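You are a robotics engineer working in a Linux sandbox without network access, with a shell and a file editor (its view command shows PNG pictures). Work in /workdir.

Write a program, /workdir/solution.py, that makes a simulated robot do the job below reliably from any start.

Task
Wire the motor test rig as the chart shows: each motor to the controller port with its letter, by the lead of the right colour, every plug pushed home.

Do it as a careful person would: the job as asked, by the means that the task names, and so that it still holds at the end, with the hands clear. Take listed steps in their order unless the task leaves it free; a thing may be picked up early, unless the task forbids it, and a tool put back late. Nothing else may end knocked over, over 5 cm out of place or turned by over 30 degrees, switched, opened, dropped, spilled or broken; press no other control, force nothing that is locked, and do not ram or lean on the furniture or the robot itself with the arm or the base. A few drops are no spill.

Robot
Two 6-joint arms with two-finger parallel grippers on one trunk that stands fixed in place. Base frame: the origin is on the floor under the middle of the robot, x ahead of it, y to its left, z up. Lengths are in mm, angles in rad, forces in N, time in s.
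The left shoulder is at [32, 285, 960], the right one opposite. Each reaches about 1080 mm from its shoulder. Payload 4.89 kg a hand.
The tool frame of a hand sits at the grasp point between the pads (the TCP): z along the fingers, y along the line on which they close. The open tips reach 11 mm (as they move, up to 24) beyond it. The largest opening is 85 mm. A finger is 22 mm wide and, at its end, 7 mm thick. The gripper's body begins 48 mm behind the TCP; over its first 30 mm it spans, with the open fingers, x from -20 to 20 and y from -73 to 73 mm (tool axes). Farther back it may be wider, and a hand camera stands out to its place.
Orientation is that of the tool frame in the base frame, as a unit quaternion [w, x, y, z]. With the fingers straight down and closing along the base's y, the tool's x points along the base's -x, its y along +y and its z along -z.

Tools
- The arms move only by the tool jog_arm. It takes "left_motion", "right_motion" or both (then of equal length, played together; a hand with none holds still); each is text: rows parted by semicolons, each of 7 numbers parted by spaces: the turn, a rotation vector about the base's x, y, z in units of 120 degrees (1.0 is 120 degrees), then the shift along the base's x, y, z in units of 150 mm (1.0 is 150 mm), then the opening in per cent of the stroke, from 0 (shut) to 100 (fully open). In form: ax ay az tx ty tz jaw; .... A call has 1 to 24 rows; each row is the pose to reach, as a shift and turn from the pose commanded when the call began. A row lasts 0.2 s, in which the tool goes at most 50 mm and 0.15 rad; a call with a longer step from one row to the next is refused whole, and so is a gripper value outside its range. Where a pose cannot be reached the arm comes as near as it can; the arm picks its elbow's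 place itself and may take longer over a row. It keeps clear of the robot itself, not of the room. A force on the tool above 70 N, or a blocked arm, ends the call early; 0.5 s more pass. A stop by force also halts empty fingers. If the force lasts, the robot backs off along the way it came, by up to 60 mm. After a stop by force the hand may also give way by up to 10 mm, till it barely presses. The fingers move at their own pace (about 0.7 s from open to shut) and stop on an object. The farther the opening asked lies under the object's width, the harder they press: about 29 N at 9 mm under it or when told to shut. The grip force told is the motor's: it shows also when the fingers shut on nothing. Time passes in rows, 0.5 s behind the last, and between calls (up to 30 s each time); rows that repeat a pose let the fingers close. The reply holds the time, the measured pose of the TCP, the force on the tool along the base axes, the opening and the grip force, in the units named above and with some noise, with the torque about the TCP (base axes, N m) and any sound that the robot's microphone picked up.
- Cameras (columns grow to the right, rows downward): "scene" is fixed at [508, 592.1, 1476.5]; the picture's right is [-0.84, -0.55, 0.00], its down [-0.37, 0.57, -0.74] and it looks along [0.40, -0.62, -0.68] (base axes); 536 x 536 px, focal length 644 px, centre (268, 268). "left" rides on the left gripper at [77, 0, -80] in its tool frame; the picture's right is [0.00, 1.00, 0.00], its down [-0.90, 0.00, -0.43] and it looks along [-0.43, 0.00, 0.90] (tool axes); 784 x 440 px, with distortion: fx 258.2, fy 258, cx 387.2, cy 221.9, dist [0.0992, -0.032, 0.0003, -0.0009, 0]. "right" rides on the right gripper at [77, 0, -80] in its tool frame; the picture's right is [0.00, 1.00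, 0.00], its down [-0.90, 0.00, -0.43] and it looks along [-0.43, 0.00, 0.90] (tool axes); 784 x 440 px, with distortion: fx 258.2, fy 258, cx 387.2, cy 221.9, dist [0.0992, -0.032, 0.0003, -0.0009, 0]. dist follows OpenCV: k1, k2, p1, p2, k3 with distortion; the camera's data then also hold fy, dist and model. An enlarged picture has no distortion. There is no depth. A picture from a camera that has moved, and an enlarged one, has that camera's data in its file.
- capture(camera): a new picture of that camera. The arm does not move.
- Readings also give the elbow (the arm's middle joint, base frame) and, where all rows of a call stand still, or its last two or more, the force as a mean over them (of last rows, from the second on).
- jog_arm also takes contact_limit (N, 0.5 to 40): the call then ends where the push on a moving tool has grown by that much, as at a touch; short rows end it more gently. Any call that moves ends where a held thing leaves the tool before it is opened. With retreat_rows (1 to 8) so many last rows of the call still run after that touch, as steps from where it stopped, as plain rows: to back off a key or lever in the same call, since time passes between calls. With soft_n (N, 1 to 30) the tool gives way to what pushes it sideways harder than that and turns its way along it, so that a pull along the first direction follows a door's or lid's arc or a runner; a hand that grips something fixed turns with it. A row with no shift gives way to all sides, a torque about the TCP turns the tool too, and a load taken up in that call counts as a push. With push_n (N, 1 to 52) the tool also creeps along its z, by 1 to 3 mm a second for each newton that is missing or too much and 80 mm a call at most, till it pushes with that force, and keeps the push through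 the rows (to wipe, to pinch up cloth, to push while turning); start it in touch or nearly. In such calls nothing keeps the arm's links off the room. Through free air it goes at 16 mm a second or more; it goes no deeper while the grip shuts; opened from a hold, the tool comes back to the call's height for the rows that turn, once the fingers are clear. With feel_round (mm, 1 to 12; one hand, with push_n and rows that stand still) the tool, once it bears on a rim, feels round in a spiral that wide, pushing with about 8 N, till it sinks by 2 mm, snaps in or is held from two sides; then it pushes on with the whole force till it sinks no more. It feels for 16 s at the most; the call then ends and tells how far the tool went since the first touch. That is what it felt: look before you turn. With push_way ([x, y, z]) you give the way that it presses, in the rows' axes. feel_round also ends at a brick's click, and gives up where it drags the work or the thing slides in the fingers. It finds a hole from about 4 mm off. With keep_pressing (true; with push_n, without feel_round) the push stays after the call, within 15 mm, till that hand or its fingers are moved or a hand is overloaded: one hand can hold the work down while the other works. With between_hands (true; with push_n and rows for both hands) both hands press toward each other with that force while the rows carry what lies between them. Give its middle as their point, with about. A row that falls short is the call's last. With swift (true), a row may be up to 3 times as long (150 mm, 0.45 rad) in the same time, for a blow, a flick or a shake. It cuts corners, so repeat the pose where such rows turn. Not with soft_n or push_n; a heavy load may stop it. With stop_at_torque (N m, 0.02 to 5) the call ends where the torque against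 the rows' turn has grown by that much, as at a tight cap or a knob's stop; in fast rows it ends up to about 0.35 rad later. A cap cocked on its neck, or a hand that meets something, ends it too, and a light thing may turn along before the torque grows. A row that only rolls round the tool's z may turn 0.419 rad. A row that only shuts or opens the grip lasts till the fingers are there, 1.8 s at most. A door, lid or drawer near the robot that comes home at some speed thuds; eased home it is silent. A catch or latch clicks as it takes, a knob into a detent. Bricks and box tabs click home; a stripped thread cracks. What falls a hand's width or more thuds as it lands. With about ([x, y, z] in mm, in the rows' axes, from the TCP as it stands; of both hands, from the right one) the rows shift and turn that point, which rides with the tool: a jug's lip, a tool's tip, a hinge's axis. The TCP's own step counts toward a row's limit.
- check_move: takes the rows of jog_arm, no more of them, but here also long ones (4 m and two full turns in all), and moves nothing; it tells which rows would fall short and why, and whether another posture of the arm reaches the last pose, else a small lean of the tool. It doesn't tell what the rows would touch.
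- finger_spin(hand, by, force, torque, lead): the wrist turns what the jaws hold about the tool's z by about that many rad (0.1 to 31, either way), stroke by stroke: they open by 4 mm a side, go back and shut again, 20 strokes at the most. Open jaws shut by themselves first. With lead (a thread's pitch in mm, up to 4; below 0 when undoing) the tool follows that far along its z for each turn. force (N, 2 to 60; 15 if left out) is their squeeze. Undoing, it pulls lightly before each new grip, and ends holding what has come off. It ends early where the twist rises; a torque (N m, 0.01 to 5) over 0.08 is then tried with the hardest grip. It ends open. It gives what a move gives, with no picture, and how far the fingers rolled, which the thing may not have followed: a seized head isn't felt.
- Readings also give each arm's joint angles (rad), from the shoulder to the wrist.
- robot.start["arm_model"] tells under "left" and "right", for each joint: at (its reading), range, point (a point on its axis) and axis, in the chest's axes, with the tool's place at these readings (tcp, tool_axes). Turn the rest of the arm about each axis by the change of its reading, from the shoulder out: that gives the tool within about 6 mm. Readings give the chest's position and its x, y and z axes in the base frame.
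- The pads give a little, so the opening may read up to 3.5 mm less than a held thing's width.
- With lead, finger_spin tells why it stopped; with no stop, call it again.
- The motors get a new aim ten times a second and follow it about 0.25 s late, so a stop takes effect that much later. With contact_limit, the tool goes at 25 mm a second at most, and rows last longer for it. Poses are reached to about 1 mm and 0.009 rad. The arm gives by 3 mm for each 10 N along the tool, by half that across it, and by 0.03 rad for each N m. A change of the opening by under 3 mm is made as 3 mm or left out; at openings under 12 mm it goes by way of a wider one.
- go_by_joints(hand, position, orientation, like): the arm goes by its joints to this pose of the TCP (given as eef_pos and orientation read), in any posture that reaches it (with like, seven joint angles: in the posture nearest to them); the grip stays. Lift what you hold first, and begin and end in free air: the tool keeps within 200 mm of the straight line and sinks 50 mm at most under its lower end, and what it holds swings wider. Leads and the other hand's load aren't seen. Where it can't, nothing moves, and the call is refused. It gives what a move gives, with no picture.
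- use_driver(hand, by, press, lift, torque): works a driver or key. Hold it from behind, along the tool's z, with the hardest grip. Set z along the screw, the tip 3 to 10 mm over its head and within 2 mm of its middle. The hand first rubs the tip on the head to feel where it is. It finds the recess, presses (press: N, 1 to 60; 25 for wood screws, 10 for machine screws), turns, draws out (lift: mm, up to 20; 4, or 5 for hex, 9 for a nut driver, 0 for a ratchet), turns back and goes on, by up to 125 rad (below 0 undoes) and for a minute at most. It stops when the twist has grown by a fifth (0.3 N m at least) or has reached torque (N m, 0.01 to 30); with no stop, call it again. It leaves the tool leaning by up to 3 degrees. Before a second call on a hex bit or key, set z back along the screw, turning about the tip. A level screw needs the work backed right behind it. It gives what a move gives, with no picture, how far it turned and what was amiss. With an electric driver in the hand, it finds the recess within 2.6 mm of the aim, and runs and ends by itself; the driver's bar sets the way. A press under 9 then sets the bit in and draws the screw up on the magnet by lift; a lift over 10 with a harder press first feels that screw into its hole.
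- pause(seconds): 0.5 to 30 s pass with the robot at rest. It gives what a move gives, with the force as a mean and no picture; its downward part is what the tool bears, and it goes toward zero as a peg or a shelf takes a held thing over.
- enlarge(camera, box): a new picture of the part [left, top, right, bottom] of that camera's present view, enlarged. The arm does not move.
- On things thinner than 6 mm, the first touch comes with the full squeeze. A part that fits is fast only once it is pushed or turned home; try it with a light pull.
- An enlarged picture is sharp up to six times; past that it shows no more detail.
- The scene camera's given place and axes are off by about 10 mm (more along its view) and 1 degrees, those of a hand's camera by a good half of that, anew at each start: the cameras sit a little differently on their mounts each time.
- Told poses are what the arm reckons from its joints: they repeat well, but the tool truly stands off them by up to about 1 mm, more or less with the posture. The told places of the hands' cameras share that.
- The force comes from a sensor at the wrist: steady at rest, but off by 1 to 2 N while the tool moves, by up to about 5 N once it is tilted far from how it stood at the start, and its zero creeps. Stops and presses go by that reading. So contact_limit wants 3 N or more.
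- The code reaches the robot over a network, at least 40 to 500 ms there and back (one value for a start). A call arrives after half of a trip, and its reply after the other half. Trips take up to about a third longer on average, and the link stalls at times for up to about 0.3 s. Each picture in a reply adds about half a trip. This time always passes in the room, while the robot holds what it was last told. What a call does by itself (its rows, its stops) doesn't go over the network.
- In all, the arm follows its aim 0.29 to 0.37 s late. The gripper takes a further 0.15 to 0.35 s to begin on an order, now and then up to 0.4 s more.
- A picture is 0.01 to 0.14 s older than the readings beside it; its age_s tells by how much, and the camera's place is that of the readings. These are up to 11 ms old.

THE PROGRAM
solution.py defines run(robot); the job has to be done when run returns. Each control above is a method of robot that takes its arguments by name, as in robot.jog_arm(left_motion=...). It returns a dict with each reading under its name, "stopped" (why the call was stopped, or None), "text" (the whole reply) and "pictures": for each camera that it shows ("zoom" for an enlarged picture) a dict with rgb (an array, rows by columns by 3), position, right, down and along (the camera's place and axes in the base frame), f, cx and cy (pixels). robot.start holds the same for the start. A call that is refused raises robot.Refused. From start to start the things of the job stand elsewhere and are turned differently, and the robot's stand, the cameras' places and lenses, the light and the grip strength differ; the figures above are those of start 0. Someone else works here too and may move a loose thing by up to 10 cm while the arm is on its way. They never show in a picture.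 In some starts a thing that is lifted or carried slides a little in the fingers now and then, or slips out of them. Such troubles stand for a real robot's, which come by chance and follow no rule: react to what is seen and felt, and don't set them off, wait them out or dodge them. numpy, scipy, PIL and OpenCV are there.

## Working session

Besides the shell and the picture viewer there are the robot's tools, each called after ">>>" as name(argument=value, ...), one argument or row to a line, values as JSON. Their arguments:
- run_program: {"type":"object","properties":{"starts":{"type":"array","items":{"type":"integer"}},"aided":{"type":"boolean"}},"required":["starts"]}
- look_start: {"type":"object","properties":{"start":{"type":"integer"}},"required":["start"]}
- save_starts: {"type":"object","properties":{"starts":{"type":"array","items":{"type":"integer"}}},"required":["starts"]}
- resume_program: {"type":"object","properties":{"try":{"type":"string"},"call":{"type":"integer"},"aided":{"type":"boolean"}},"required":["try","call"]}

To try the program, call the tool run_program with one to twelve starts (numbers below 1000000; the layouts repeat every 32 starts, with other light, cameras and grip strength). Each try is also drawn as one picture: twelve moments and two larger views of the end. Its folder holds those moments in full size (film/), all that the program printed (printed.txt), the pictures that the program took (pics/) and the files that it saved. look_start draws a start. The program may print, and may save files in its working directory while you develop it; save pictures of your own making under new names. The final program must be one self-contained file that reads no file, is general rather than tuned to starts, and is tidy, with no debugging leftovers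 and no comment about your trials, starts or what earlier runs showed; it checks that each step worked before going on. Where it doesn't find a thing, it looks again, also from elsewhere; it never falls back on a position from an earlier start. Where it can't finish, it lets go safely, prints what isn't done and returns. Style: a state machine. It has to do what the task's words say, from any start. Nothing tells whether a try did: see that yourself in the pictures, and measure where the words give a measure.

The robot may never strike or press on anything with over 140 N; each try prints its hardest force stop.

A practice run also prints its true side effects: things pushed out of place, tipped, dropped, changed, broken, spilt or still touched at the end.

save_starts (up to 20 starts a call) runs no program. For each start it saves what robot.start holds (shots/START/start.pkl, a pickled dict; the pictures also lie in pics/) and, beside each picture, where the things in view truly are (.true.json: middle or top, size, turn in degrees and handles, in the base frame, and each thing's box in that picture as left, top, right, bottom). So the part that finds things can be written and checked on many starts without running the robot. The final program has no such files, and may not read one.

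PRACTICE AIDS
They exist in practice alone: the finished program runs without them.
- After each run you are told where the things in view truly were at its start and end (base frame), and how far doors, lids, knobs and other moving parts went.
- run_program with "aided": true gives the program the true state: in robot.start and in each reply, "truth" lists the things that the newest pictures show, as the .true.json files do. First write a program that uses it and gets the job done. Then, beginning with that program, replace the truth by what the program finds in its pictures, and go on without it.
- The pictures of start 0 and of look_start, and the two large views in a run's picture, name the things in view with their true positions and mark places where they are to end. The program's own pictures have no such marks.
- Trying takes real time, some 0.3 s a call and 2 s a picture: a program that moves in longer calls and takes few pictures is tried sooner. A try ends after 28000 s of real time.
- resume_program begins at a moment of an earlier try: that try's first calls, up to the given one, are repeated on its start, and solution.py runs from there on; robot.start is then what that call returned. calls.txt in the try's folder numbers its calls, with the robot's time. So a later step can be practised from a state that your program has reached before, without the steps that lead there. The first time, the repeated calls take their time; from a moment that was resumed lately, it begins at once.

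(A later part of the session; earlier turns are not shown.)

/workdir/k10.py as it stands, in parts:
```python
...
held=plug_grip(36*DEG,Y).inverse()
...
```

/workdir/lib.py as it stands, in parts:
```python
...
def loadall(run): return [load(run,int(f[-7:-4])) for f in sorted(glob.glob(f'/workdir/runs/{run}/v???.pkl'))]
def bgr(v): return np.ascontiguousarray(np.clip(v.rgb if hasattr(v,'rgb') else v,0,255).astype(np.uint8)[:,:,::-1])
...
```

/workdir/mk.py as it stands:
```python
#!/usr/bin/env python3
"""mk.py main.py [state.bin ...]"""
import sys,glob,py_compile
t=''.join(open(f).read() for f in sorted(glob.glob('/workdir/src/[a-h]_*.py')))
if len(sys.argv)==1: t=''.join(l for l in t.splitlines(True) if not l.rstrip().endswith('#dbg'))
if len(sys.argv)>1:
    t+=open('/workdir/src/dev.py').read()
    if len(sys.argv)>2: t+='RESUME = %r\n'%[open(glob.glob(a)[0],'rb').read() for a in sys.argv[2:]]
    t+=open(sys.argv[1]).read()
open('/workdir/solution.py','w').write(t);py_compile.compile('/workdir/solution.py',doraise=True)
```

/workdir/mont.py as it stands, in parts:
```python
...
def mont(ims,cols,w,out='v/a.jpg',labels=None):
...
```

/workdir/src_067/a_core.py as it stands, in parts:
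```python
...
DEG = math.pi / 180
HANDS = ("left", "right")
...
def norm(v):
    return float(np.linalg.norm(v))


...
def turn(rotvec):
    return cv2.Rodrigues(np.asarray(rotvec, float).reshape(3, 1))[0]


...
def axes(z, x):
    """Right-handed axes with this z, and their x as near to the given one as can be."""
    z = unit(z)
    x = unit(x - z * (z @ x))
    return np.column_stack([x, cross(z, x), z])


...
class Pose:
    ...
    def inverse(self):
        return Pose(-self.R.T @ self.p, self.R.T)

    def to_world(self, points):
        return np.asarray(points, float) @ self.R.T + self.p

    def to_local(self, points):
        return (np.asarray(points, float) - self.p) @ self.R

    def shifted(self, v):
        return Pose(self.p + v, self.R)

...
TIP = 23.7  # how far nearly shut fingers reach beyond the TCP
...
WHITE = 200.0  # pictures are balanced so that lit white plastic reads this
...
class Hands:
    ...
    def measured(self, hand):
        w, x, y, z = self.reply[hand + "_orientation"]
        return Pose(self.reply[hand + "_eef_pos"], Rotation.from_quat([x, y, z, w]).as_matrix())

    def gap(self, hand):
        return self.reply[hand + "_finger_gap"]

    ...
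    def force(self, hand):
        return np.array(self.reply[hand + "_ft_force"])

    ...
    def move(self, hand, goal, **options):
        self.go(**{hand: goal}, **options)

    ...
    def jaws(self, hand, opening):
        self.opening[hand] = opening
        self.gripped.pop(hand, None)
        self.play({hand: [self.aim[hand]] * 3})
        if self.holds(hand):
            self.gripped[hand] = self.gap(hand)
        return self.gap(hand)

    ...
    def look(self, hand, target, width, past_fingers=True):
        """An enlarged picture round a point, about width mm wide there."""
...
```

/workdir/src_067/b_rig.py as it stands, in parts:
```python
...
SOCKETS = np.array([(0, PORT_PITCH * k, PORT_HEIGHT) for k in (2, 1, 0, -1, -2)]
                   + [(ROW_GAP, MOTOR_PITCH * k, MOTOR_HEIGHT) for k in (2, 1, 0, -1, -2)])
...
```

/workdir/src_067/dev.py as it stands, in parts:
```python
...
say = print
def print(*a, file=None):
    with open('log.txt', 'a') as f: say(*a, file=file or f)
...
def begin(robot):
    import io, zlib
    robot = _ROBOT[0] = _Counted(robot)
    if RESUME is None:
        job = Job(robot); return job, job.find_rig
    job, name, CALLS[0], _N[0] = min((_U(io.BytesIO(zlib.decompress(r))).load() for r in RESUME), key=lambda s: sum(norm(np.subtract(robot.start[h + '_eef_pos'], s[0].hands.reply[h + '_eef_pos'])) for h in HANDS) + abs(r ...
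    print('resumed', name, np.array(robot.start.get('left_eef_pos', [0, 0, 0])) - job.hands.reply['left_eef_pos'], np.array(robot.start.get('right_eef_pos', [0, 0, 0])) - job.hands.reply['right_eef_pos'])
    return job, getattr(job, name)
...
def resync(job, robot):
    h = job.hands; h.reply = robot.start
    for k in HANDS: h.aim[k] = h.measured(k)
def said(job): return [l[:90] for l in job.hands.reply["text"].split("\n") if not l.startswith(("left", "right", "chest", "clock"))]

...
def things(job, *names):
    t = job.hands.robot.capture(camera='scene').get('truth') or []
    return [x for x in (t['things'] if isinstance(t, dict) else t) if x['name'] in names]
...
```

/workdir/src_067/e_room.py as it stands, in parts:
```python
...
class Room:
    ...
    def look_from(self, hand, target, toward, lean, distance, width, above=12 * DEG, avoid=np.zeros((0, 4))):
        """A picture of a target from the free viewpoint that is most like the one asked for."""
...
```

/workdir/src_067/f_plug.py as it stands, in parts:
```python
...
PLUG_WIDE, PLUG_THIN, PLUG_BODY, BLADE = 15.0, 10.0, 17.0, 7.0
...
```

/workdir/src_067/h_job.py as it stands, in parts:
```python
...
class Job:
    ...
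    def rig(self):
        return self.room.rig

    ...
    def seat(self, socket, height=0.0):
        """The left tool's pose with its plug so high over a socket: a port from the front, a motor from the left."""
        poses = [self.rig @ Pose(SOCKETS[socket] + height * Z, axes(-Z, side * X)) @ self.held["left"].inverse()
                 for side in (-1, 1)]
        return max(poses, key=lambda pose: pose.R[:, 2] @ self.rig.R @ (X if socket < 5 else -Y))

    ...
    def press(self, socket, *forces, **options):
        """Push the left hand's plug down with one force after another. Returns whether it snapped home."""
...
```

View /workdir/v/a.jpg

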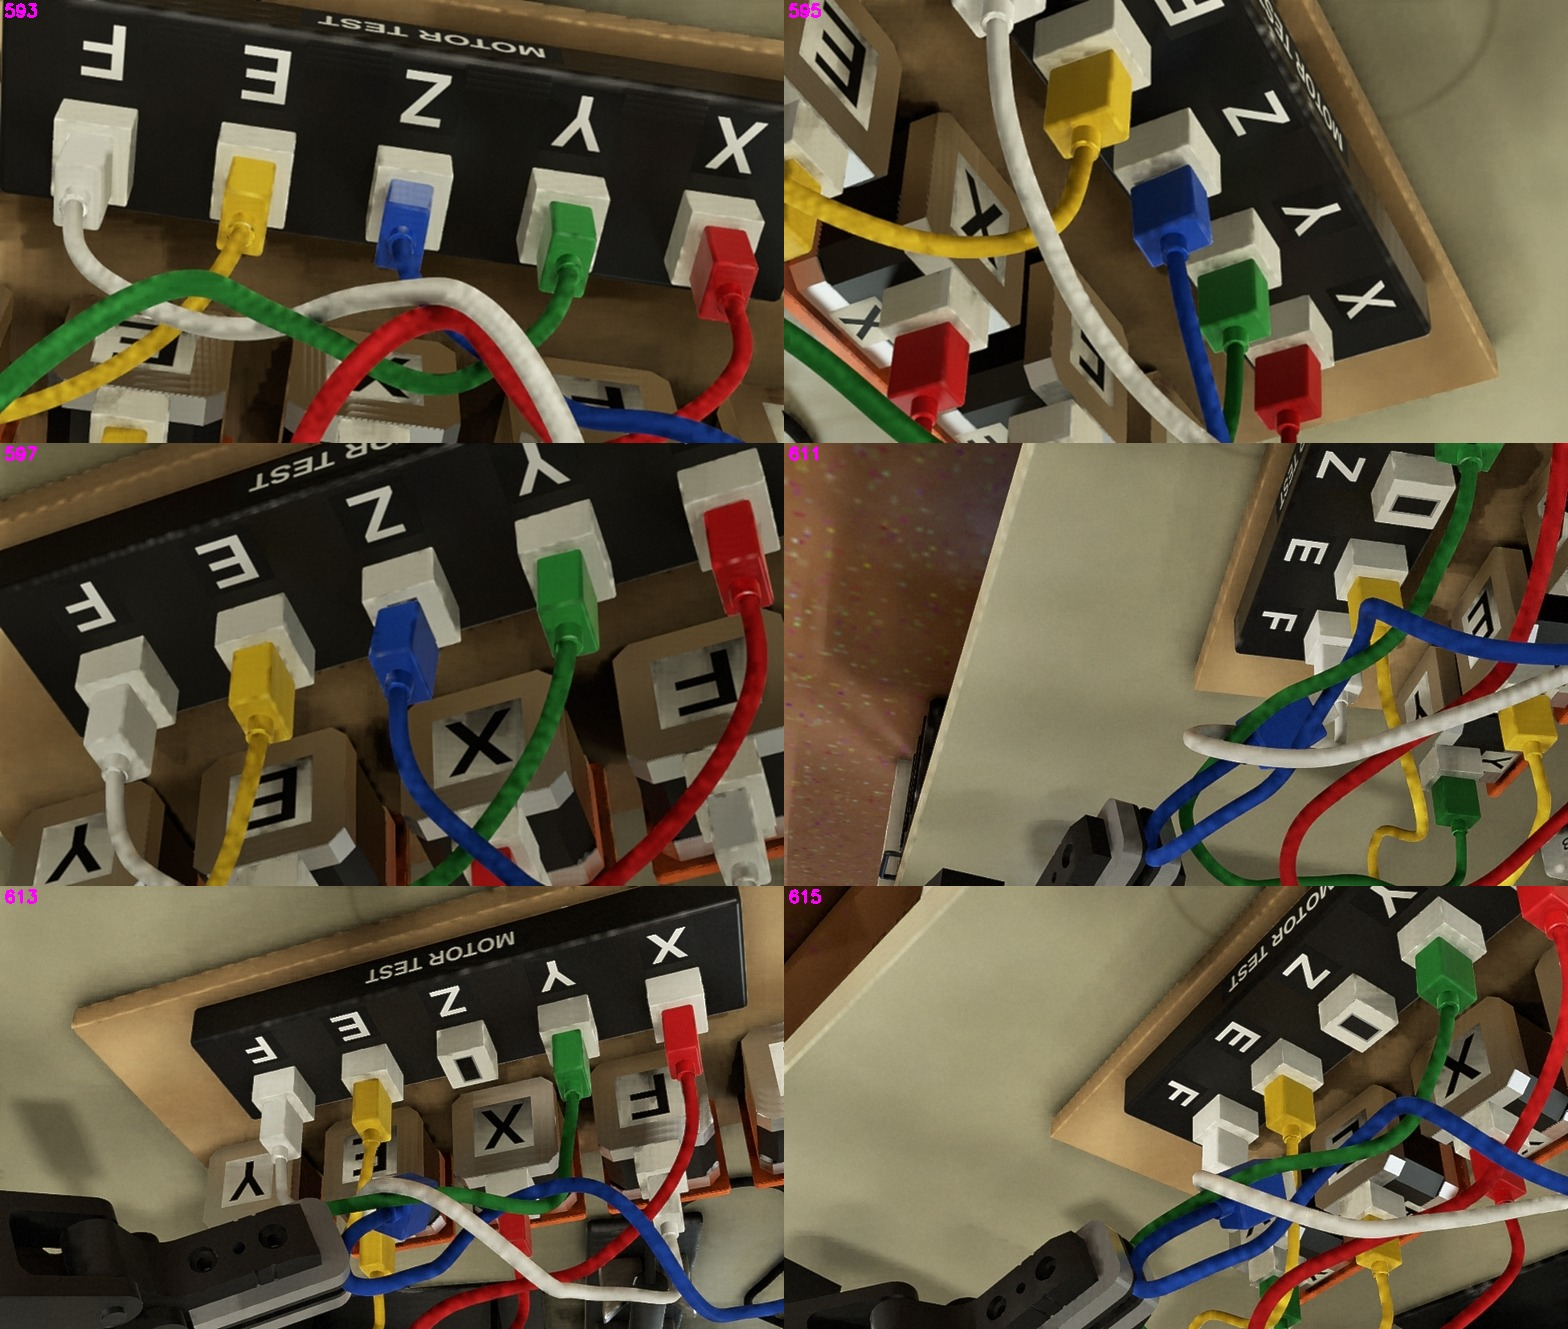

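```bash
cd /workdir; cat src/t61.py; sed -n 30,75p src/f_plug.py; grep -n "def slide" -A22 src/f_plug.py; grep -n "def plug_grip" -A16 src/f_plug.py; ls runs/066_start149/state*plug_port*; cat shots/*/pics/*left*.true.json 2>/dev/null | head -c 900
```

```text
def run(robot):
    import traceback
    job, state = begin(robot)
    state = job.find_loose
    PEEK.extend(['find_loose', 'lift_lead'])
    for n in range(4):
        try:
            state = steps(job, state, 'choose_lead')
            break
        except Exception as e:
            say('SB', [f.name for f in traceback.extract_tb(e.__traceback__)][2:], repr(e)); peek(job, 'fail'); break
    say('filled', job.filled)
PLUG_EDGES = plug_edges()


def finger_boxes(tool, gap):
    """Frames and half sizes of a hand's two finger ends, with a little to spare."""
    half = np.array([12.2, 3.7, 25.2])
    return [(tool @ Pose([0, side * (gap / 2 + 4), TIP - 24], np.eye(3)), half) for side in (-1, 1)]


def visible_edges(view, plug, fingers=(), with_blade=False):
    """The plug's edge points in view, their outward normals in the picture, and which are on its outline."""
    points, directions, first, second, part = PLUG_EDGES
    sight = plug.to_local(view.pose.p) - points
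    sight /= np.linalg.norm(sight, axis=1, keepdims=True)
    facing = np.column_stack([np.sum(first * sight, 1), np.sum(second * sight, 1)])
    outline = facing.min(1) < 0
    shown = np.where(outline, facing.max(1) > 0, facing.min(1) > 0.15)
    start = points + (BEVEL + 0.05) * (first + second)
    for frame, half in fingers:
        enter, leave = crossing(frame.to_local(plug.to_world(start)), sight @ plug.R.T @ frame.R, half)
        shown &= (enter > leave) | (leave < 0)
    for n, (middle, half) in enumerate(PLUG_PARTS):
        enter, leave = crossing(start - middle, sight, half)
        shown &= (enter > leave) | (leave < 0) & (n < 2)
        outline &= (enter > leave) | (part == n) if with_blade else part == 0
    world = plug.to_world(points)
    shown &= view.shows(world)
    pixels = view.project(world[shown])
    along = view.project(plug.to_world(points + directions)[shown]) - pixels
    normals = along[:, ::-1] * [1, -1] / (np.linalg.norm(along, axis=1, keepdims=True) + 1e-9)
    outward = view.project(plug.to_world(points + first + second)[shown]) - pixels
    normals *= np.where(np.sum(normals * outward, 1, keepdims=True) < 0, -1, 1)
    return world[shown], pixels, normals, outline[shown]


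class Sighting:
    """A picture, prepared for finding plugs of one colour near a point."""

    def __init__(self, view, colour, near, fingers=()):
        self.view, self.scale, self.fingers = view, view.scale(near), fingers
        self.map, self.with_blade = lead_map(view.rgb, colour, self.scale), colour == "white"
        self.tones = np.sqrt(blur(view.rgb, max(0.5, 0.12 * self.scale)) / WHITE + 0.01)
        thick = cv2.erode(blur(self.map, 0.7 * self.scale), disc(2.8 * self.scale))
        self.solid = blur(thick, 1.5 * self.scale) * view.clear

    def edge_offsets(self, plug, slip, reach, fine):
203:def slide(sighting, plug, across):
204-    """How far a plug has slid along its axis between fingers that close in a direction across it."""
205-    firmness = np.r_[np.where(np.abs(across @ plug.R[:, :2]) > 0.7, 0.02, 3.0), 0.02, 50, 50, 50]
206-    fits = [fit_plug([sighting], plug.backed(-far), (1.0, 0.7, 0.5), True, firmness) for far in np.arange(-6, 10, 1.5)]
207-    slides = [plug.to_local(fit.plug.p)[2] for fit in fits]
208-    return slides[np.argmax([fit.agreement[0] + 0.5 * sighting.fill(fit.plug) - 0.015 * abs(far)
209-                             for fit, far in zip(fits, slides)])]
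210-
211-
212-def cord_behind(sightings, plug, length):
213-    """The point of the cord that far behind a plug, and the cord's direction there toward the plug."""
214-    along = np.arange(6, length + 12, 2.0)[:, None]
215-    bends = sheet(np.zeros(3), X, Y, 1.7, 1.7, 0.03).reshape(-1, 1, 3) / length
216-    bends = bends[np.linalg.norm(bends[:, 0], axis=1) < 0.85 / length]
217-    angle = 2 * np.linalg.norm(bends, axis=2, keepdims=True) * along + 1e-6
218-    aside = 2 * bends * along ** 2 * (1 - np.cos(angle)) / angle ** 2
219-    arcs = plug.to_world(aside - Z * (PLUG_BODY + along * np.sin(angle) / angle))
220-    best = arcs[np.prod([s.view.sample(arcs, blur(s.map, 1.5 * s.scale)) for s in sightings], 0).sum(1).argmax()]
221-    at = np.abs(along[:, 0] - length).argmin()
222-    return best[at], unit(best[at - 1] - best[at + 1])
223-
224-
225-def squared(plug, across):
238:def plug_grip(slant, side, short=3.0):
239-    """The tool pose in the plug's frame: slanted from the plug's axis toward one side, the camera by the blade.
240-
241-    The fingers' foremost corners stay short of the body's front face by so many mm.
242-    """
243-    R = axes(math.cos(slant) * Z - math.sin(slant) * side, Z)
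244-    return Pose(-short * Z - R @ [11, 0, TIP], R)
runs/066_start149/state_136_plug_port.bin
runs/066_start149/state_231_plug_port.bin
runs/066_start149/state_317_plug_port.bin
runs/066_start149/state_429_plug_port.bin
runs/066_start149/state_522_plug_port.bin
{"time_s": 0.0, "things": [{"name": "red lead", "centre": [849.0, 46.0, 752.0], "corners": [[926.0, 56.0, 755.0], [786.0, 62.0, 752.0], [786.0, 38.0, 752.0], [923.0, 22.0, 755.0]], "top_z": 755.0, "box": [300, 310, 308, 353]}, {"name": "red plug", "centre": [941.0, 54.0, 755.0], "size": [10.0, 15.0, 25.0], "yaw": -6.0, "tilt": 92, "foot_top_z": [750.0, 761.0], "box": [318, 358, 326, 364]}, {"name": "red plug", "centre": [938.0, 20.0, 755.0], "size": [10.0, 15.0, 25.0], "yaw": -6.0, "tilt": 90, "foot_top_z": [750.0, 760.0], "box": [301, 352, 310, 363]}, {"name": "green lead", "centre": [857.0, -32.0, 752.0], "corners": [[930.0, -61.0, 755.0], [809.0, 15.0, 752.0], [796.0, -10.0, 752.0], [911.0, -89.0, 755.0]], "top_z": 755.0, "box": [270, 301, 297, 350]}, {"name": "green plug", "centre": [943.0, -70.0, 755.0], "size": [10.0, 15.0, 25.0], "yaw": -43.0, "tilt": 90, "foot_top_z": [750.0, 760
```

```bash
cd /workdir; cat > src/t77.py <<'E'

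def fake(robot):
    job, state = begin(robot)
    resync(job, robot)
    h = job.hands
    h.mount = {k: Pose(np.zeros(3), np.eye(3)) for k in HANDS}
    h.white = {k: np.full(3, WHITE) for k in HANDS}
    yaw = 11 * DEG
    t = [x for x in things(job, 'green plug', 'yellow plug', 'red plug', 'white plug') if abs(x['centre'][2] - 798) < 3]
    say([(x['name'], x['centre']) for x in t])
    old = job.rig
    job.room.rig = Pose([680.6, 232.0, 750], turn(Z * yaw))
    job.room.chart = job.room.chart.shifted([-90, 0, 0])
    tool = h.measured('left')
    job.held['left'] = min((tool.inverse() @ job.rig @ Pose(SOCKETS[2] + 10 * Z, axes(-Z, s * X)) for s in (1, -1)), key=lambda p: norm(p.R - job.held['left'].R))
    h.gripped['left'] = h.gap('left')
    return job
def show(job, tag):
    h = job.hands
    m = job.rig.to_local((h.measured('left') @ job.held['left']).p) - SOCKETS[2]
    F, T, s = h.force('left') @ job.rig.R, np.array(h.reply['left_ft_torque']) @ job.rig.R, said(job)[:3]
    t = h.robot.capture(camera='left').get('truth') or []
    t = [x for x in (t['things'] if isinstance(t, dict) else t) if x['name'] == 'blue plug' and x['centre'][2] < 819 and x['centre'][1] < 300]
    say(tag, m.round(1), 'F', F.round(1), 'T', T, 'gap', h.gap('left'), [(job.rig.to_local(x['centre']).round(1), x.get('yaw'), x.get('tilt'), x.get('foot_top_z')) for x in t], [x for x in s if 'heard' in x])
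    h.look('left', (h.measured('left') @ job.held['left']).p, 70)
def run(robot):
    job = fake(robot); h = job.hands
    show(job, 'start')
    for f in (12, 22, 30, 38, 1):
        job.press(2, f); show(job, f)
    h.jaws("left", h.gap("left") + 8); show(job, 'open')
    h.move("left", job.seat(2, PLUG_BODY + 4), speed=40.0); show(job, 'up')
    h.jaws("left", 6.0); show(job, 'six')
    for f in (15, 28, 38, 46, 1):
        job.press(2, f); show(job, f)
E
./mk.py src/t77.py runs/066_start149/state_522_plug_port.bin && python3 -c "import solution" && echo ok
```

```text
ok
```

>>> resume_program(
  try="068_start200",
  call=508,
  aided=true,
)

```text
start 200: the program ran to its end; ended at 953 s after 42 calls; force stops 0; side effects: mr blue lead in is still touched; mr blue lead is still touched; mr white lead is still touched; picture: runs/069_start200/film.png
truly, at the start (base frame, mm): red lead middle [787.0, 115.0, 752.0]; red plug middle [875.0, 143.0, 755.0], turned 39.0 degrees; red plug middle [879.0, 110.0, 755.0], turned 11.0 degrees; green lead middle [752.0, -4.0, 752.0]; green plug middle [838.0, 32.0, 755.0], turned 5.0 degrees; green plug middle [845.0, -2.0, 755.0], turned 18.0 degrees; blue lead middle [850.0, -64.0, 752.0]; blue plug middle [942.0, -77.0, 755.0], turned -18.0 degrees; blue plug middle [931.0, -109.0, 755.0], turned -15.0 degrees; yellow lead middle [787.0, -125.0, 752.0]; yellow plug middle [876.0, -154.0, 755.0], turned -25.0 degrees; yellow plug middle [860.0, -184.0, 755.0], turned -30.0 degrees; white lead middle [820.0, -222.0, 752.0]; white plug middle [913.0, -219.0, 755.0], turned -15.0 degrees; white plug middle [908.0, -252.0, 755.0], turned -2.0 degrees; motor test rig middle [715.0, 235.0,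 784.0], turned -80.0 degrees
truly, at the end (base frame, mm): red lead middle [689.0, 248.0, 883.0]; red plug middle [741.0, 245.0, 822.0], turned 99.0 degrees; red plug middle [669.0, 305.0, 798.0], turned 102.0 degrees; green lead middle [697.0, 189.0, 885.0]; green plug middle [675.0, 269.0, 798.0], turned -80.0 degrees; green plug middle [762.0, 134.0, 822.0], turned -81.0 degrees; blue lead middle [682.0, 294.0, 889.0]; blue plug middle [720.0, 357.0, 822.0], turned 101.0 degrees; blue plug middle [682.0, 234.0, 797.0], turned 101.0 degrees; yellow lead middle [737.0, 149.0, 854.0]; yellow plug middle [752.0, 189.0, 822.0], turned 103.0 degrees; yellow plug middle [689.0, 199.0, 798.0], turned -81.0 degrees; white lead middle [687.0, 233.0, 888.0]; white plug middle [731.0, 301.0, 822.0], turned 102.0 degrees; white plug middle [695.0, 164.0, 798.0], turned 102.0 degrees; motor test rig middle [718.0, 241.0, 783.0], turned -79.0 degrees
truly, parts that move: laptop lid turns from 0 (shut) to 115 (open) degrees: -0 at the start, -0 to -0 on the way, -0 at the end
[('red plug', [669.0, 305.0, 798.0]), ('green plug', [675.0, 269.0, 798.0]), ('yellow plug', [689.0, 199.0, 798.0]), ('white plug', [695.0, 163.0, 798.0])]
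start [ 0. -0. 10.] F [-2.7  0.   3.1] T [0.01 0.1  0.06] gap 9.9 [(array([ 1.8,  1.7, 58. ]), 101.0, 3, [796.0, 821.0])] []
12 [0.4 0.8 5.9] F [-2.2  1.   5.8] T [0.   0.11 0.04] gap 9.9 [(array([ 2.7,  1.5, 54. ]), 101.0, 3, [792.0, 817.0])] []
22 [0.3 0.6 5. ] F [-3.3  1.7 19.1] T [ 0.03 -0.13  0.07] gap 9.9 [(array([ 2.7,  1.5, 54. ]), 102.0, 4, [791.0, 817.0])] []
30 [0.1 0.7 4.7] F [-5.8  2.2 30.1] T [ 0.02 -0.07  0.05] gap 9.9 [(array([ 1.8,  1.7, 53. ]), 102.0, 4, [790.0, 816.0])] []
38 [0.  0.6 4.5] F [-6.8  4.6 38.9] T [ 0.09 -0.19  0.09] gap 9.9 [(array([ 1.8,  1.7, 53. ]), 102.0, 5, [790.0, 816.0])] []
1 [-0.1  0.6 -1. ] F [-4.8 -1.4  2.6] T [0.04 0.23 0.12] gap 9.9 [(array([ 1.8,  1.7, 48. ]), 101.0, 2, [785.0, 811.0])] ['heard: snap']
open [-0.1  0.8 -0.1] F [-2.3 -0.7  2.6] T [0.08 0.1  0.12] gap 17.9 [(array([ 1.8,  1.7, 48. ]), 101.0, 2, [785.0, 811.0])] []
up [ 0.3 -0.2 21.3] F [-2.   0.2  1.3] T [-0.    0.05  0.04] gap 17.9 [(array([ 1.8,  1.7, 48. ]), 101.0, 3, [785.0, 811.0])] []
six [ 0.4 -0.2 21.5] F [-1.9  0.7  1.9] T [0.01 0.04 0.04] gap 6.0 [(array([ 1.8,  1.7, 48. ]), 101.0, 3, [785.0, 811.0])] []
15 [ 0.4 -0.  13.8] F [-3.   0.7  3.8] T [-0.01  0.1   0.05] gap 6.0 [(array([ 1.8,  1.7, 48. ]), 101.0, 3, [785.0, 811.0])] []
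28 [ 1.3 -0.5 10.9] F [-0.4  0.9 22.4] T [ 0.09 -0.19  0.  ] gap 6.0 [(array([ 1.8,  1.7, 47. ]), 101.0, 0, [785.0, 810.0])] []
38 [ 1.4  0.3 10.7] F [-4.   3.1 36.7] T [-0.01 -0.26 -0.01] gap 4.4 [(array([ 1.8,  1.7, 47. ]), 101.0, 0, [785.0, 810.0])] []
46 [ 1.5  0.3 10.6] F [-4.1  3.4 44.4] T [ 0.01 -0.36 -0.01] gap 4.4 [(array([ 1.8,  1.7, 47. ]), 101.0, 0, [785.0, 810.0])] []
1 [ 1.   0.5 11.4] F [-0.1  2.   6.7] T [0.01 0.01 0.02] gap 3.6 [(array([ 1.8,  1.7, 47. ]), 101.0, 0, [785.0, 810.0])] []
```

```bash
cd /workdir; python3 - <<'E'
import glob,re,numpy as np
np.set_printoptions(precision=1,suppress=True,linewidth=200)
rows=[]
for f in sorted(glob.glob('runs/0[56]*/log.txt')):
    run=f.split('/')[1]
    if run<'056' or run>'067': continue
    seqs=[];cur=None
    for l in open(f):
        if l.startswith('-- plug_'): cur=[l.split()[1][5],l.split()[2],[]];seqs.append(cur)
        m=re.match(r'pushed (\d+) (\{.*\}) \[([^\]]*)\] \[([^\]]*)\] (.*)',l)
        if m and cur: cur[2].append((int(m[1]),np.array(m[3].split(),float),np.array(m[4].split(),float),'snap' in m[5]))
    s=[]
    for k,c,q in seqs:
        sn=[p[0] for p in q if p[3]]
        s.append(k+str(sn[0] if sn else '-')+('*' if any(p[0]==3 for p in q) else '')+('S' if any(p[0]==15 for p in q) else ''))
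        rows.append((run,k,c,q))
    if len(s)>5 and run>'058': print(run[:3],run[9:],*s)
print()
for run,k,c,q in rows:
    if any(p[0] in(38,15) for p in q):
        print(run,k,c)
        for p in q: print('    ',*p)
E
```

```text
058 112 m22 p22 m30 p22 m22 p30* m22 p30* m22* p22*
058 113 m22 p22 m22 p22 m22 p30 m22 p22 m30 p30
058 114 m38 p22 m22 p10* m12* p22 m22 p22 m30 p22
058 115 m22 p22 m22 p12 m12 p22 m10* p22 m22 p22*
058 116 m22 p22 m22 p12 m22 p22* m22* p12* m22 p30*
058 117 m22 p30 m22 p10* m22 p30 m30 p22 m22 p30
058 118 m12* p22 m22 p22* m22 p22* m30* p22 m30 p22
058 130 m10* p30 m12* p22 m22* p30* m22 p22* m22 p30*
058 135 m12 p12 m12 p22 m30 p12 m12 p22* m12 p3*
058 138 m22 p30 m22 p22 m22 p22 m22* p22 m30 p22
058 142 m22 p30 m22 p22 m30 p22 m30* p30* m30 p30
058 143 m22 p22 m22 p22 m22 p22* m22 p22* m30 p22
059 119 m22 p30* m22 p22* m10* p10* m22 p22 m22* p22
059 120 m30* p22 m30* p22 m22 p22* m22 p22* m22 p12*
059 121 m38* p30 m30* p22 m30* p22 m22* p30* m30 p22
059 122 m22* p22 m22* p12 m22 p22* m30 p22 m30 p12
059 123 m22 p22 m22 p22 m22 p10* m22 p12* m30 p30*
059 124 m22* p30 m30 p22 m22 p30 m22* p22 m22* p22
059 125 m12 p12* m15*S p22 m12* p22* m12* p30* m22 p22
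059 126 m22* p22 m22* p30* m22 p22 m30* p22* m22 p22
059 127 m22 p30* m22* p22 m12 p22 m22* p22 m12 p22
059 133 m22 p12 m22 p12 m22 p38 m30 p22 m22 p3*
059 136 m22 p30 m10* p22 m22 p22* m22 p22*
059 175 m12 p12 m22 p22 m22 p22 m22 p22* m30 p22
065 160 m22* p22 m22 p22* m30 p30* m30 p22 m22 p22
065 161 m12 p22* m22* p22* m22 p22* m22* p12* m22 p22*
065 162 m22 p22 m30 p22 m22 p22 m22* p12* m22 p22
065 163 m12* p22 m30 p22 m30 p22 m22 p30* m22 p22
065 164 m12 p22 m30 p22 m22 p22* m30 p30* m22 p30*
065 165 m22 p22* m10* p22* m22 p22 m10* p22 m22 p30*
065 166 m- m- m- m10* p22 m22* p22 m22* p22 m22* p22*
065 167 m22 p22 m12* p30 m12* p22 m22* p22* m12* p22*
065 168 m22* p30 m30 p30 m30* p22 m30* p22* m22* p22
065 169 m22* p22 m22 p22 m22 p22 m22* p38 m22 p22
065 170 m22* p22 m22* p22 m12* p22* m22* p12* m22* p22*
065 171 m22 p30 m22* p30* m12 p22 m12 p30* m22 p30
066 144 m12 p22 m12 p22 m12 p30* m22 p30 m22 p10*
066 145 m22 p22 m22 p22 m22 p22 m22 p22* m22 p22
066 146 m22 p38 m22 p22* m30 p22 m22 p22 m22 p28S
066 147 m22 p12 m22 p12 m22 p12 m22 p12* m30 p22*
066 148 m30 p30* m22 p12 m22 p12 m22 p22 m22 p22
066 149 m22 p30* m22* p30 m10* p22* m30* p22* m30 p22
066 150 m22 p22 m22 p30* m22 p10* m22 p22 m30 p22*
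066 151 m12* p22 m22 p22 m12 p22 m22 p22* m30 p22
066 152 m22 p22 m22* p22 m30* p22 m22* p22* m22 p22*
066 153 m30* p22 m22 p30* m30* p22 m30* p30* m22 p30
066 154 m22 p12 m22 p10* m22 p22 m22 p30 m22 p22
066 166 m22 p22 m22 p22 m22 p22* m22 p22 m30 p22*

056_start74 p white
     12 [ 0.1 -0.1  5.9] [-2.6 -2.2  9.2] False
     22 [-0.1 -0.1  5.9] [-4.  -2.  20.3] False
     3 [-0.1 -0.1  5.8] [-1.2 -2.5  4.2] False
     10 [-2.1  0.1  3.8] [-4.8  6.4  9. ] False
     12 [-2.2 -0.3  3.7] [-5.6  6.9 12.4] False
     22 [-1.8 -0.6  1. ] [-5.8  7.1 17.6] False
     30 [-1.7 -0.7  0.8] [-6.6  7.9 28.2] False
     38 [ 0.3 -0.2 -2.2] [-0.4  6.2 33. ] True
     1 [ 0.4 -0.4 -2.2] [2.5 3.9 3.2] False
056_start83 m green
     12 [ 0.4 -0.3  6.4] [-1.9 -4.7  6.4] False
     22 [0.2 0.  4.7] [-7.1 -5.9 20.8] False
     30 [0.2 0.  4.5] [-11.8  -4.3  29.1] False
     38 [-0.  -0.5 -0.9] [-10.5  -6.1  35.1] True
     1 [-0.  -0.6 -0.8] [-2.  -5.5  2. ] False
056_start85 p blue
     12 [0.8 0.3 4.9] [-4.1  2.5 13.1] False
     22 [0.7 0.4 4.8] [-5.   2.6 21.1] False
     30 [0.9 0.3 4.8] [-5.4  3.2 29. ] False
     38 [1.1 0.4 0.3] [-4.8  3.  35.9] True
     1 [ 1.2  0.4 -0.1] [-1.1  2.1  3. ] False
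056_start93 p white
     12 [ 0.4 -0.2  7.1] [-4.1  3.5 13.1] False
     22 [ 0.2 -0.3  7. ] [-5.   4.2 21.3] False
     3 [ 0.5 -0.2  7.1] [-2.5  2.   4.4] False
     10 [-4.3 -0.5  4.8] [-1.5  1.4 10.2] False
     12 [-4.  -0.3  5.1] [-2.   1.3 11.8] False
     22 [-3.7 -0.1  3.1] [-2.7  2.2 19.9] False
     30 [-3.6 -0.1  3. ] [-4.5  2.9 29.1] False
     38 [-3.4 -0.3  1.5] [-4.7  2.4 34.9] False
     1 [-3.6 -0.4  1.4] [-0.5  0.3  4.5] False
     15 [ 0.1  0.  16. ] [-2.4  0.5 15.6] False
     28 [ 1.  -0.8 13.6] [ 0.9 -0.4 24.6] True
     1 [ 0.1  0.9 13.8] [-0.3  1.1  3.1] False
057_start68 p red
     12 [ 0.2 -0.3  5.1] [-0.5  0.8 12.9] False
     22 [ 0.1 -0.2  5. ] [-0.3  0.9 21.2] False
     30 [-0.   0.   5.1] [-1.5  0.8 28.5] False
     38 [-0.2  0.  -1. ] [-0.2  0.1 28.6] True
     1 [ 0.1 -0.3 -1.1] [1.5 0.2 2.8] False
058_start114 m green
     12 [ 0.3 -0.1  3.2] [-2.1  1.1 13.8] False
     22 [ 0.3 -0.3  0.3] [-4.   1.2 17.8] False
     30 [ 0.4 -0.3  0.2] [-7.1  1.  29.5] False
     38 [ 0.3 -1.6 -4. ] [-7.7 -1.1 31.6] True
     1 [ 0.3 -1.6 -4. ] [-0.1 -1.3  1. ] False
059_start121 m green
     12 [ 0.2 -0.3  6.7] [-2.3 -1.8  7.7] False
     22 [ 0.4 -0.4  5.4] [-1.4 -2.6 19.9] False
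     3 [ 0.4 -0.5  5.5] [ 3.4 -2.5  2. ] False
     10 [ 0.3 -0.7  4.2] [-13.   11.8  13.2] False
     12 [ 0.7 -0.8  4.1] [-13.8   8.8  11.9] False
     22 [ 0.7 -0.8  4.1] [-16.1   8.4  22.3] False
     30 [ 0.6 -1.8  1.1] [-15.5   7.9  23.5] False
     38 [ 0.4 -1.7 -0.3] [-20.4   9.   38.7] True
     1 [ 1.1 -2.2 -0.3] [-8.6  7.8  2.1] False
059_start125 m yellow
     12 [-0.2  0.1  7.9] [-3.7 -1.1 16.8] False
     22 [-0.2  0.1  7.8] [-4.9 -1.4 22.2] False
     3 [-0.2  0.1  7.9] [-0.9 -0.9  3.9] False
     10 [0.8 3.2 5. ] [-0.6 -0.8 -1.5] False
     12 [0.8 3.2 3. ] [-2.9 -1.7 11.2] False
     22 [0.9 3.2 2.9] [-6.2 -1.4 22.2] False
     30 [0.9 3.2 2.8] [-7.8 -1.1 30.1] False
     38 [1.  3.1 2.7] [-9.7 -1.1 37. ] False
     1 [0.9 3.  2.6] [-0.8 -1.   1.8] False
     15 [ 0.3 -1.4 15.8] [-2.7 -3.7 15.6] True
     1 [ 0.1 -1.2 16.1] [ 0.3 -2.7  1.9] False
059_start133 p red
     12 [ 0.1 -0.1  5.5] [-3.2  0.3 19.9] False
     22 [-0.2 -0.2  5.2] [-4.2 -0.1 22.3] False
     30 [-0.6 -0.1  4.6] [-6.5 -0.3 28.4] False
     38 [ 0.7 -0.2 -4.4] [-2.1  0.1 30.9] True
     1 [ 0.5 -0.4 -4.3] [-0.4  1.   3.8] False
065_start169 p white
     12 [-0.4  0.1  0.5] [ 2.4 -0.3  3.6] False
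     22 [-0.1  0.1 -0.7] [ 0.7  0.5 19.9] False
     30 [-0.1  0.1 -0.6] [-0.3  1.  28.6] False
     38 [ 1.3  0.3 -7.3] [ 3.2  0.6 26.7] True
     1 [ 1.1  0.4 -7.4] [ 6.3 -0.9  1.1] False
066_start146 p green
     12 [0.6 0.5 5.2] [-2.1  2.8 13.2] False
     22 [0.6 0.5 5.2] [-3.   2.6 22.3] False
     30 [0.7 0.4 5. ] [-4.2  2.8 29.5] False
     38 [ 0.7  0.5 -2. ] [-4.1  4.1 25.5] True
     1 [ 0.7  0.5 -1.9] [0.4 2.7 2.8] False
066_start146 p blue
     12 [0.6 0.3 5.2] [-3.7  5.7 14.2] False
     22 [0.5 0.3 5.2] [-4.9  5.9 22.4] False
     30 [0.2 0.4 4.9] [-5.9  6.  29.8] False
     38 [-0.5  0.2  1.4] [-8.9  5.1 31.3] False
     1 [-0.5  0.1  1.5] [-4.9  4.5  3.8] False
     15 [ 0.8  0.1 15.7] [-3.9  3.  18.6] False
     28 [ 3.1 -0.5 10.8] [ 2.4  2.  19. ] True
     1 [ 2.5 -0.5 11.4] [1.8 1.5 2.7] False
```

```bash
cd /workdir; python3 - <<'E'
t=open('src/t77.py').read()
t=t[:t.index('def run(robot):')].replace("    say([(x['name'], x['centre']) for x in t])\n","").replace('[680.6, 232.0, 750]','[680.6, 232.0, 750]')
open('src/t77_lib.py','w').write(t)
open('src/t78.py','w').write(t+'''def side(job):
    job.hands.look('right', job.rig.to_world(SOCKETS[2] + 12 * Z), 90)
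def run(robot):
    job = fake(robot); h = job.hands
    job.room.look_from('right', job.rig.to_world(SOCKETS[2] + 12 * Z), 60 * DEG, 55 * DEG, 330, 90)
    for f in (12, 22, 30, 1):
        job.press(2, f); show(job, f)
    side(job)
    h.jaws("left", h.gap("left") + 8); show(job, 'open'); side(job)
    h.move("left", job.seat(2, PLUG_BODY + 4), speed=40.0); show(job, 'up'); side(job)
    h.jaws("left", 6.0); show(job, 'six'); side(job)
    for f in (15, 28, 38, 46, 1):
        job.press(2, f); show(job, f); side(job)
''')
E
./mk.py src/t78.py runs/066_start149/state_522_plug_port.bin && python3 -c "import solution" && echo ok
```

```text
ok
```

>>> resume_program(
  try="068_start200",
  call=508,
  aided=true,
)

```text
start 200: the program ran to its end; ended at 954 s after 48 calls; force stops 0; side effects: mr blue lead in is still touched; mr blue lead is still touched; mr white lead is still touched; picture: runs/070_start200/film.png
truly, at the start (base frame, mm): red lead middle [787.0, 115.0, 752.0]; red plug middle [875.0, 143.0, 755.0], turned 39.0 degrees; red plug middle [879.0, 110.0, 755.0], turned 11.0 degrees; green lead middle [752.0, -4.0, 752.0]; green plug middle [838.0, 32.0, 755.0], turned 5.0 degrees; green plug middle [845.0, -2.0, 755.0], turned 18.0 degrees; blue lead middle [850.0, -64.0, 752.0]; blue plug middle [942.0, -77.0, 755.0], turned -18.0 degrees; blue plug middle [931.0, -109.0, 755.0], turned -15.0 degrees; yellow lead middle [787.0, -125.0, 752.0]; yellow plug middle [876.0, -154.0, 755.0], turned -25.0 degrees; yellow plug middle [860.0, -184.0, 755.0], turned -30.0 degrees; white lead middle [820.0, -222.0, 752.0]; white plug middle [913.0, -219.0, 755.0], turned -15.0 degrees; white plug middle [908.0, -252.0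, 755.0], turned -2.0 degrees; motor test rig middle [715.0, 235.0, 784.0], turned -80.0 degrees
truly, at the end (base frame, mm): red lead middle [691.0, 245.0, 879.0]; red plug middle [741.0, 245.0, 822.0], turned 99.0 degrees; red plug middle [669.0, 305.0, 798.0], turned 102.0 degrees; green lead middle [696.0, 189.0, 884.0]; green plug middle [675.0, 269.0, 798.0], turned -80.0 degrees; green plug middle [762.0, 134.0, 822.0], turned -81.0 degrees; blue lead middle [685.0, 292.0, 893.0]; blue plug middle [720.0, 358.0, 822.0], turned 101.0 degrees; blue plug middle [681.0, 233.0, 801.0], turned 101.0 degrees; yellow lead middle [736.0, 149.0, 853.0]; yellow plug middle [752.0, 189.0, 822.0], turned 103.0 degrees; yellow plug middle [689.0, 199.0, 798.0], turned -81.0 degrees; white lead middle [687.0, 232.0, 886.0]; white plug middle [731.0, 301.0, 822.0], turned 102.0 degrees; white plug middle [696.0, 164.0, 798.0], turned 102.0 degrees; motor test rig middle [718.0, 241.0, 783.0], turned -79.0 degrees
12 [0.3 0.5 5.5] F [-2.4  1.5  6.5] T [-0.04  0.09  0.  ] gap 9.9 [(array([ 2.7,  1.5, 54. ]), 101.0, 3, [791.0, 817.0])] []
22 [0.1 0.6 4.7] F [-3.8  1.5 19.9] T [ 0.03 -0.08  0.07] gap 9.9 [(array([ 1.8,  1.7, 54. ]), 102.0, 4, [791.0, 817.0])] []
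30 [-0.1  0.7  4.5] F [-6.2  2.3 30.3] T [-0.   -0.11  0.03] gap 9.9 [(array([ 1.8,  1.7, 53. ]), 102.0, 4, [790.0, 816.0])] []
1 [0.1 0.6 4.7] F [-1.3 -0.4  3.9] T [0.03 0.11 0.1 ] gap 9.9 [(array([ 1.8,  1.7, 53. ]), 102.0, 3, [791.0, 816.0])] []
open [0.  0.6 4.8] F [-2.4  0.1  3.1] T [0.   0.11 0.06] gap 17.9 [(array([ 1.8,  1.7, 53. ]), 102.0, 6, [790.0, 817.0])] []
up [ 0.3 -0.2 21.1] F [-2.6  0.4  1.2] T [-0.03 -0.05  0.01] gap 17.9 [(array([ 0.8,  1.9, 53. ]), 102.0, 7, [790.0, 817.0])] []
six [ 0.3 -0.2 21.1] F [-2.6  0.4  1.8] T [-0.02 -0.02  0.02] gap 6.0 [(array([ 1.6,  0.7, 54. ]), 102.0, 9, [790.0, 817.0])] []
15 [ 0.1 -0.9 16.6] F [-3.4 -0.4  9.9] T [-0.   -0.02  0.05] gap 6.5 [(array([ 0.6,  0.9, 53. ]), 102.0, 11, [789.0, 817.0])] []
28 [-0.1 -2.4 14.2] F [-5.2 -3.4 23.7] T [-0.18 -0.11 -0.03] gap 6.8 [(array([ 0.4, -0.1, 51. ]), 101.0, 14, [787.0, 816.0])] []
38 [ 0.  -2.8 13.8] F [-4.6 -2.7 36.9] T [-0.26 -0.16 -0.06] gap 6.8 [(array([ 0.4, -0.1, 51. ]), 101.0, 15, [787.0, 815.0])] []
46 [ 0.5 -2.8 13.4] F [-4.8 -2.1 45.2] T [-0.26 -0.24 -0.05] gap 6.8 [(array([ 0.4, -0.1, 51. ]), 101.0, 15, [787.0, 815.0])] []
1 [-0.  -0.7 14.8] F [-2.7 -0.5  5.8] T [-0.07  0.    0.01] gap 6.5 [(array([ 0.6,  0.9, 51. ]), 101.0, 11, [787.0, 815.0])] []
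```

```bash
cd /workdir; python3 - <<'E'
exec(open('lib.py').read())
V=loadall('070_start200')
print([(v.n,v.hand,v.tag) for v in V])
R=[v for v in V if v.hand=='right'];L=[v for v in V if v.hand=='left']
mont([bgr(v) for v in (R[1],R[3],R[4],R[7],L[3],L[5],L[6],L[9])],4,480,labels='grip up six 38 grip up six 38'.split())
E
```

```text
[(113, 'right', 'look_from'), (114, 'left', 'show'), (115, 'left', 'show'), (116, 'left', 'show'), (117, 'left', 'show'), (118, 'right', 'side'), (119, 'left', 'show'), (120, 'right', 'side'), (121, 'left', 'show'), (122, 'right', 'side'), (123, 'left', 'show'), (124, 'right', 'side'), (125, 'left', 'show'), (126, 'right', 'side'), (127, 'left', 'show'), (128, 'right', 'side'), (129, 'left', 'show'), (130, 'right', 'side'), (131, 'left', 'show'), (132, 'right', 'side'), (133, 'left', 'show'), (134, 'right', 'side')]
```

View /workdir/v/a.jpg

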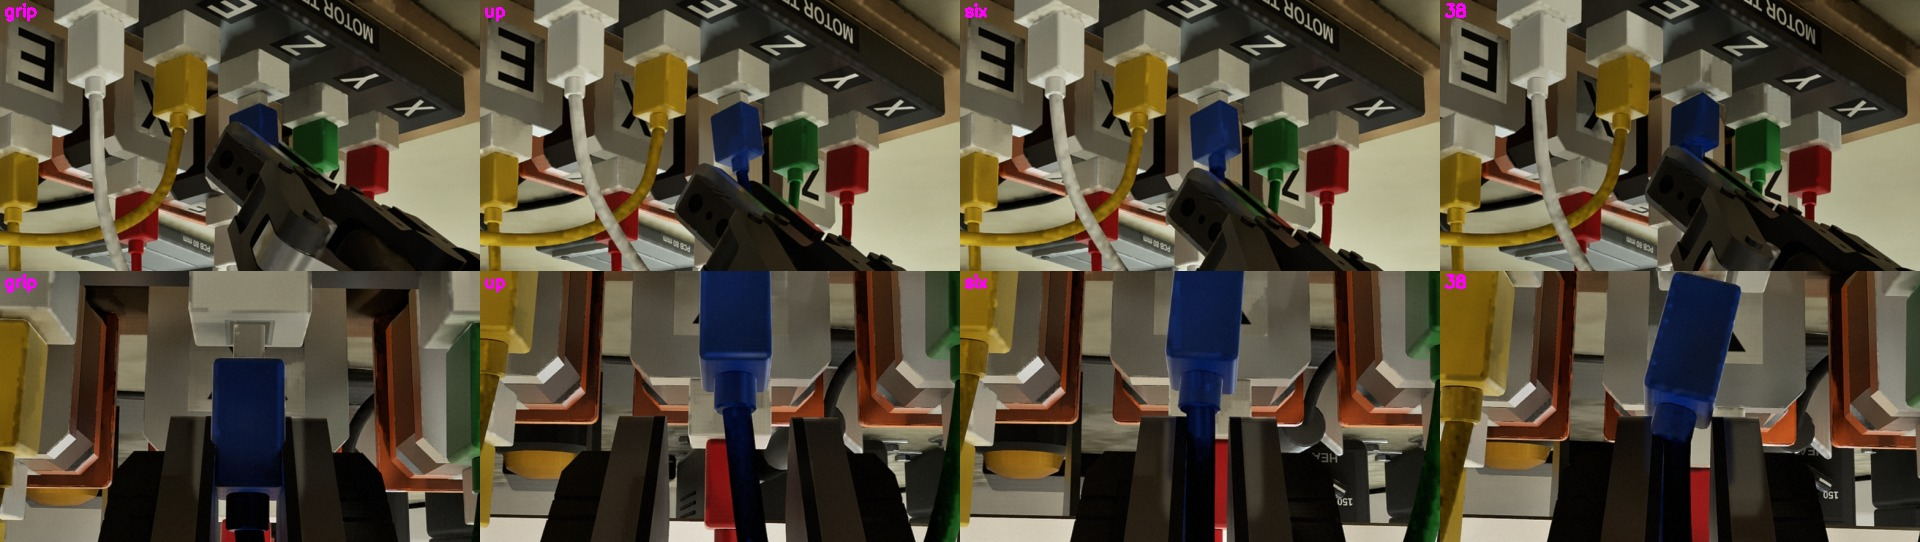

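```bash
cd /workdir; python3 - <<'E'
t=open('src/t77_lib.py').read()
open('src/t78.py','w').write(t+'''def run(robot):
    job = fake(robot); h = job.hands
    for f in (12, 22, 30, 1):
        job.press(2, f)
    show(job, f)
    seat = job.seat(2)
    corner = seat.to_world([11, 0, TIP]); say('corner', job.rig.to_local(corner) - SOCKETS[2])
    rise = 4.5 + 5 + PLUG_BODY + 1.5 - 9
    h.jaws("left", h.gap("left") + 5); show(job, 'open')
    h.move("left", job.seat(2, rise), speed=40.0, rest=1); show(job, 'up')
    h.jaws("left", 4.0); show(job, 'shut')
    for f in (15, 28, 38, 46, 1):
        job.press(2, f); show(job, f)
''')
E
./mk.py src/t78.py runs/066_start149/state_522_plug_port.bin && python3 -c "import solution" && echo ok
```

```text
ok
```

>>> resume_program(
  try="068_start200",
  call=508,
  aided=true,
)

```text
start 200: the program ran to its end; ended at 950 s after 31 calls; force stops 0; side effects: mr blue lead in is still touched; mr blue lead is still touched; mr white lead is still touched; picture: runs/071_start200/film.png
truly, at the start (base frame, mm): red lead middle [787.0, 115.0, 752.0]; red plug middle [875.0, 143.0, 755.0], turned 39.0 degrees; red plug middle [879.0, 110.0, 755.0], turned 11.0 degrees; green lead middle [752.0, -4.0, 752.0]; green plug middle [838.0, 32.0, 755.0], turned 5.0 degrees; green plug middle [845.0, -2.0, 755.0], turned 18.0 degrees; blue lead middle [850.0, -64.0, 752.0]; blue plug middle [942.0, -77.0, 755.0], turned -18.0 degrees; blue plug middle [931.0, -109.0, 755.0], turned -15.0 degrees; yellow lead middle [787.0, -125.0, 752.0]; yellow plug middle [876.0, -154.0, 755.0], turned -25.0 degrees; yellow plug middle [860.0, -184.0, 755.0], turned -30.0 degrees; white lead middle [820.0, -222.0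, 752.0]; white plug middle [913.0, -219.0, 755.0], turned -15.0 degrees; white plug middle [908.0, -252.0, 755.0], turned -2.0 degrees; motor test rig middle [715.0, 235.0, 784.0], turned -80.0 degrees
truly, at the end (base frame, mm): red lead middle [693.0, 243.0, 877.0]; red plug middle [741.0, 245.0, 822.0], turned 99.0 degrees; red plug middle [669.0, 305.0, 798.0], turned 102.0 degrees; green lead middle [698.0, 188.0, 884.0]; green plug middle [675.0, 269.0, 798.0], turned -80.0 degrees; green plug middle [762.0, 134.0, 822.0], turned -81.0 degrees; blue lead middle [687.0, 290.0, 891.0]; blue plug middle [720.0, 357.0, 822.0], turned 101.0 degrees; blue plug middle [682.0, 234.0, 798.0], turned 101.0 degrees; yellow lead middle [737.0, 149.0, 854.0]; yellow plug middle [752.0, 189.0, 822.0], turned 103.0 degrees; yellow plug middle [689.0, 199.0, 798.0], turned -81.0 degrees; white lead middle [689.0, 230.0, 888.0]; white plug middle [731.0, 301.0, 822.0], turned 102.0 degrees; white plug middle [695.0, 163.0, 798.0], turned 102.0 degrees; motor test rig middle [718.0, 241.0, 783.0], turned -79.0 degrees
1 [0.2 0.7 5.1] F [-2.1 -0.3  3.5] T [ 0.02 -0.02  0.06] gap 9.9 [(array([ 1.8,  1.7, 54. ]), 101.0, 3, [791.0, 816.0])] []
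corner [1.72 0.81 3.94]
open [0.1 0.6 5.2] F [-3.3  0.6  3.1] T [-0.04  0.01 -0.01] gap 14.8 [(array([ 1.8,  1.7, 53. ]), 101.0, 7, [790.0, 817.0])] []
up [ 0.1 -0.3 19.3] F [-2.1  0.5  2.2] T [-0.01  0.09  0.01] gap 14.8 [(array([ 1.8,  1.7, 54. ]), 101.0, 6, [790.0, 817.0])] []
shut [-0.  -0.4 19.3] F [-2.3  0.1  2.5] T [0.   0.06 0.03] gap 3.9 [(array([ 1.8,  1.7, 54. ]), 102.0, 7, [790.0, 817.0])] []
15 [-0.6  0.2 17. ] F [-2.8  1.3 12.9] T [ 0.02 -0.04  0.03] gap 2.9 [(array([ 1.8,  1.7, 53. ]), 103.0, 8, [789.0, 817.0])] []
28 [-0.7  0.3 16.8] F [-5.9  1.7 27.3] T [ 0.04 -0.12  0.03] gap 2.9 [(array([ 0.8,  1.9, 53. ]), 103.0, 9, [789.0, 817.0])] []
38 [ 0.5  0.6 11.7] F [-1.6  4.3 28.7] T [ 0.11 -0.09  0.09] gap 2.9 [(array([ 1.8,  1.7, 48. ]), 101.0, 4, [785.0, 811.0])] ['heard: snap']
46 [ 2.   1.3 10.9] F [-3.2  6.1 44.3] T [ 0.11 -0.43  0.11] gap 2.9 [(array([ 1.8,  1.7, 48. ]), 101.0, 0, [785.0, 810.0])] []
1 [ 1.4  0.4 11.7] F [-0.1  1.7  4.7] T [-0.05 -0.06  0.  ] gap 2.9 [(array([ 1.8,  1.7, 48. ]), 101.0, 0, [785.0, 810.0])] []
```

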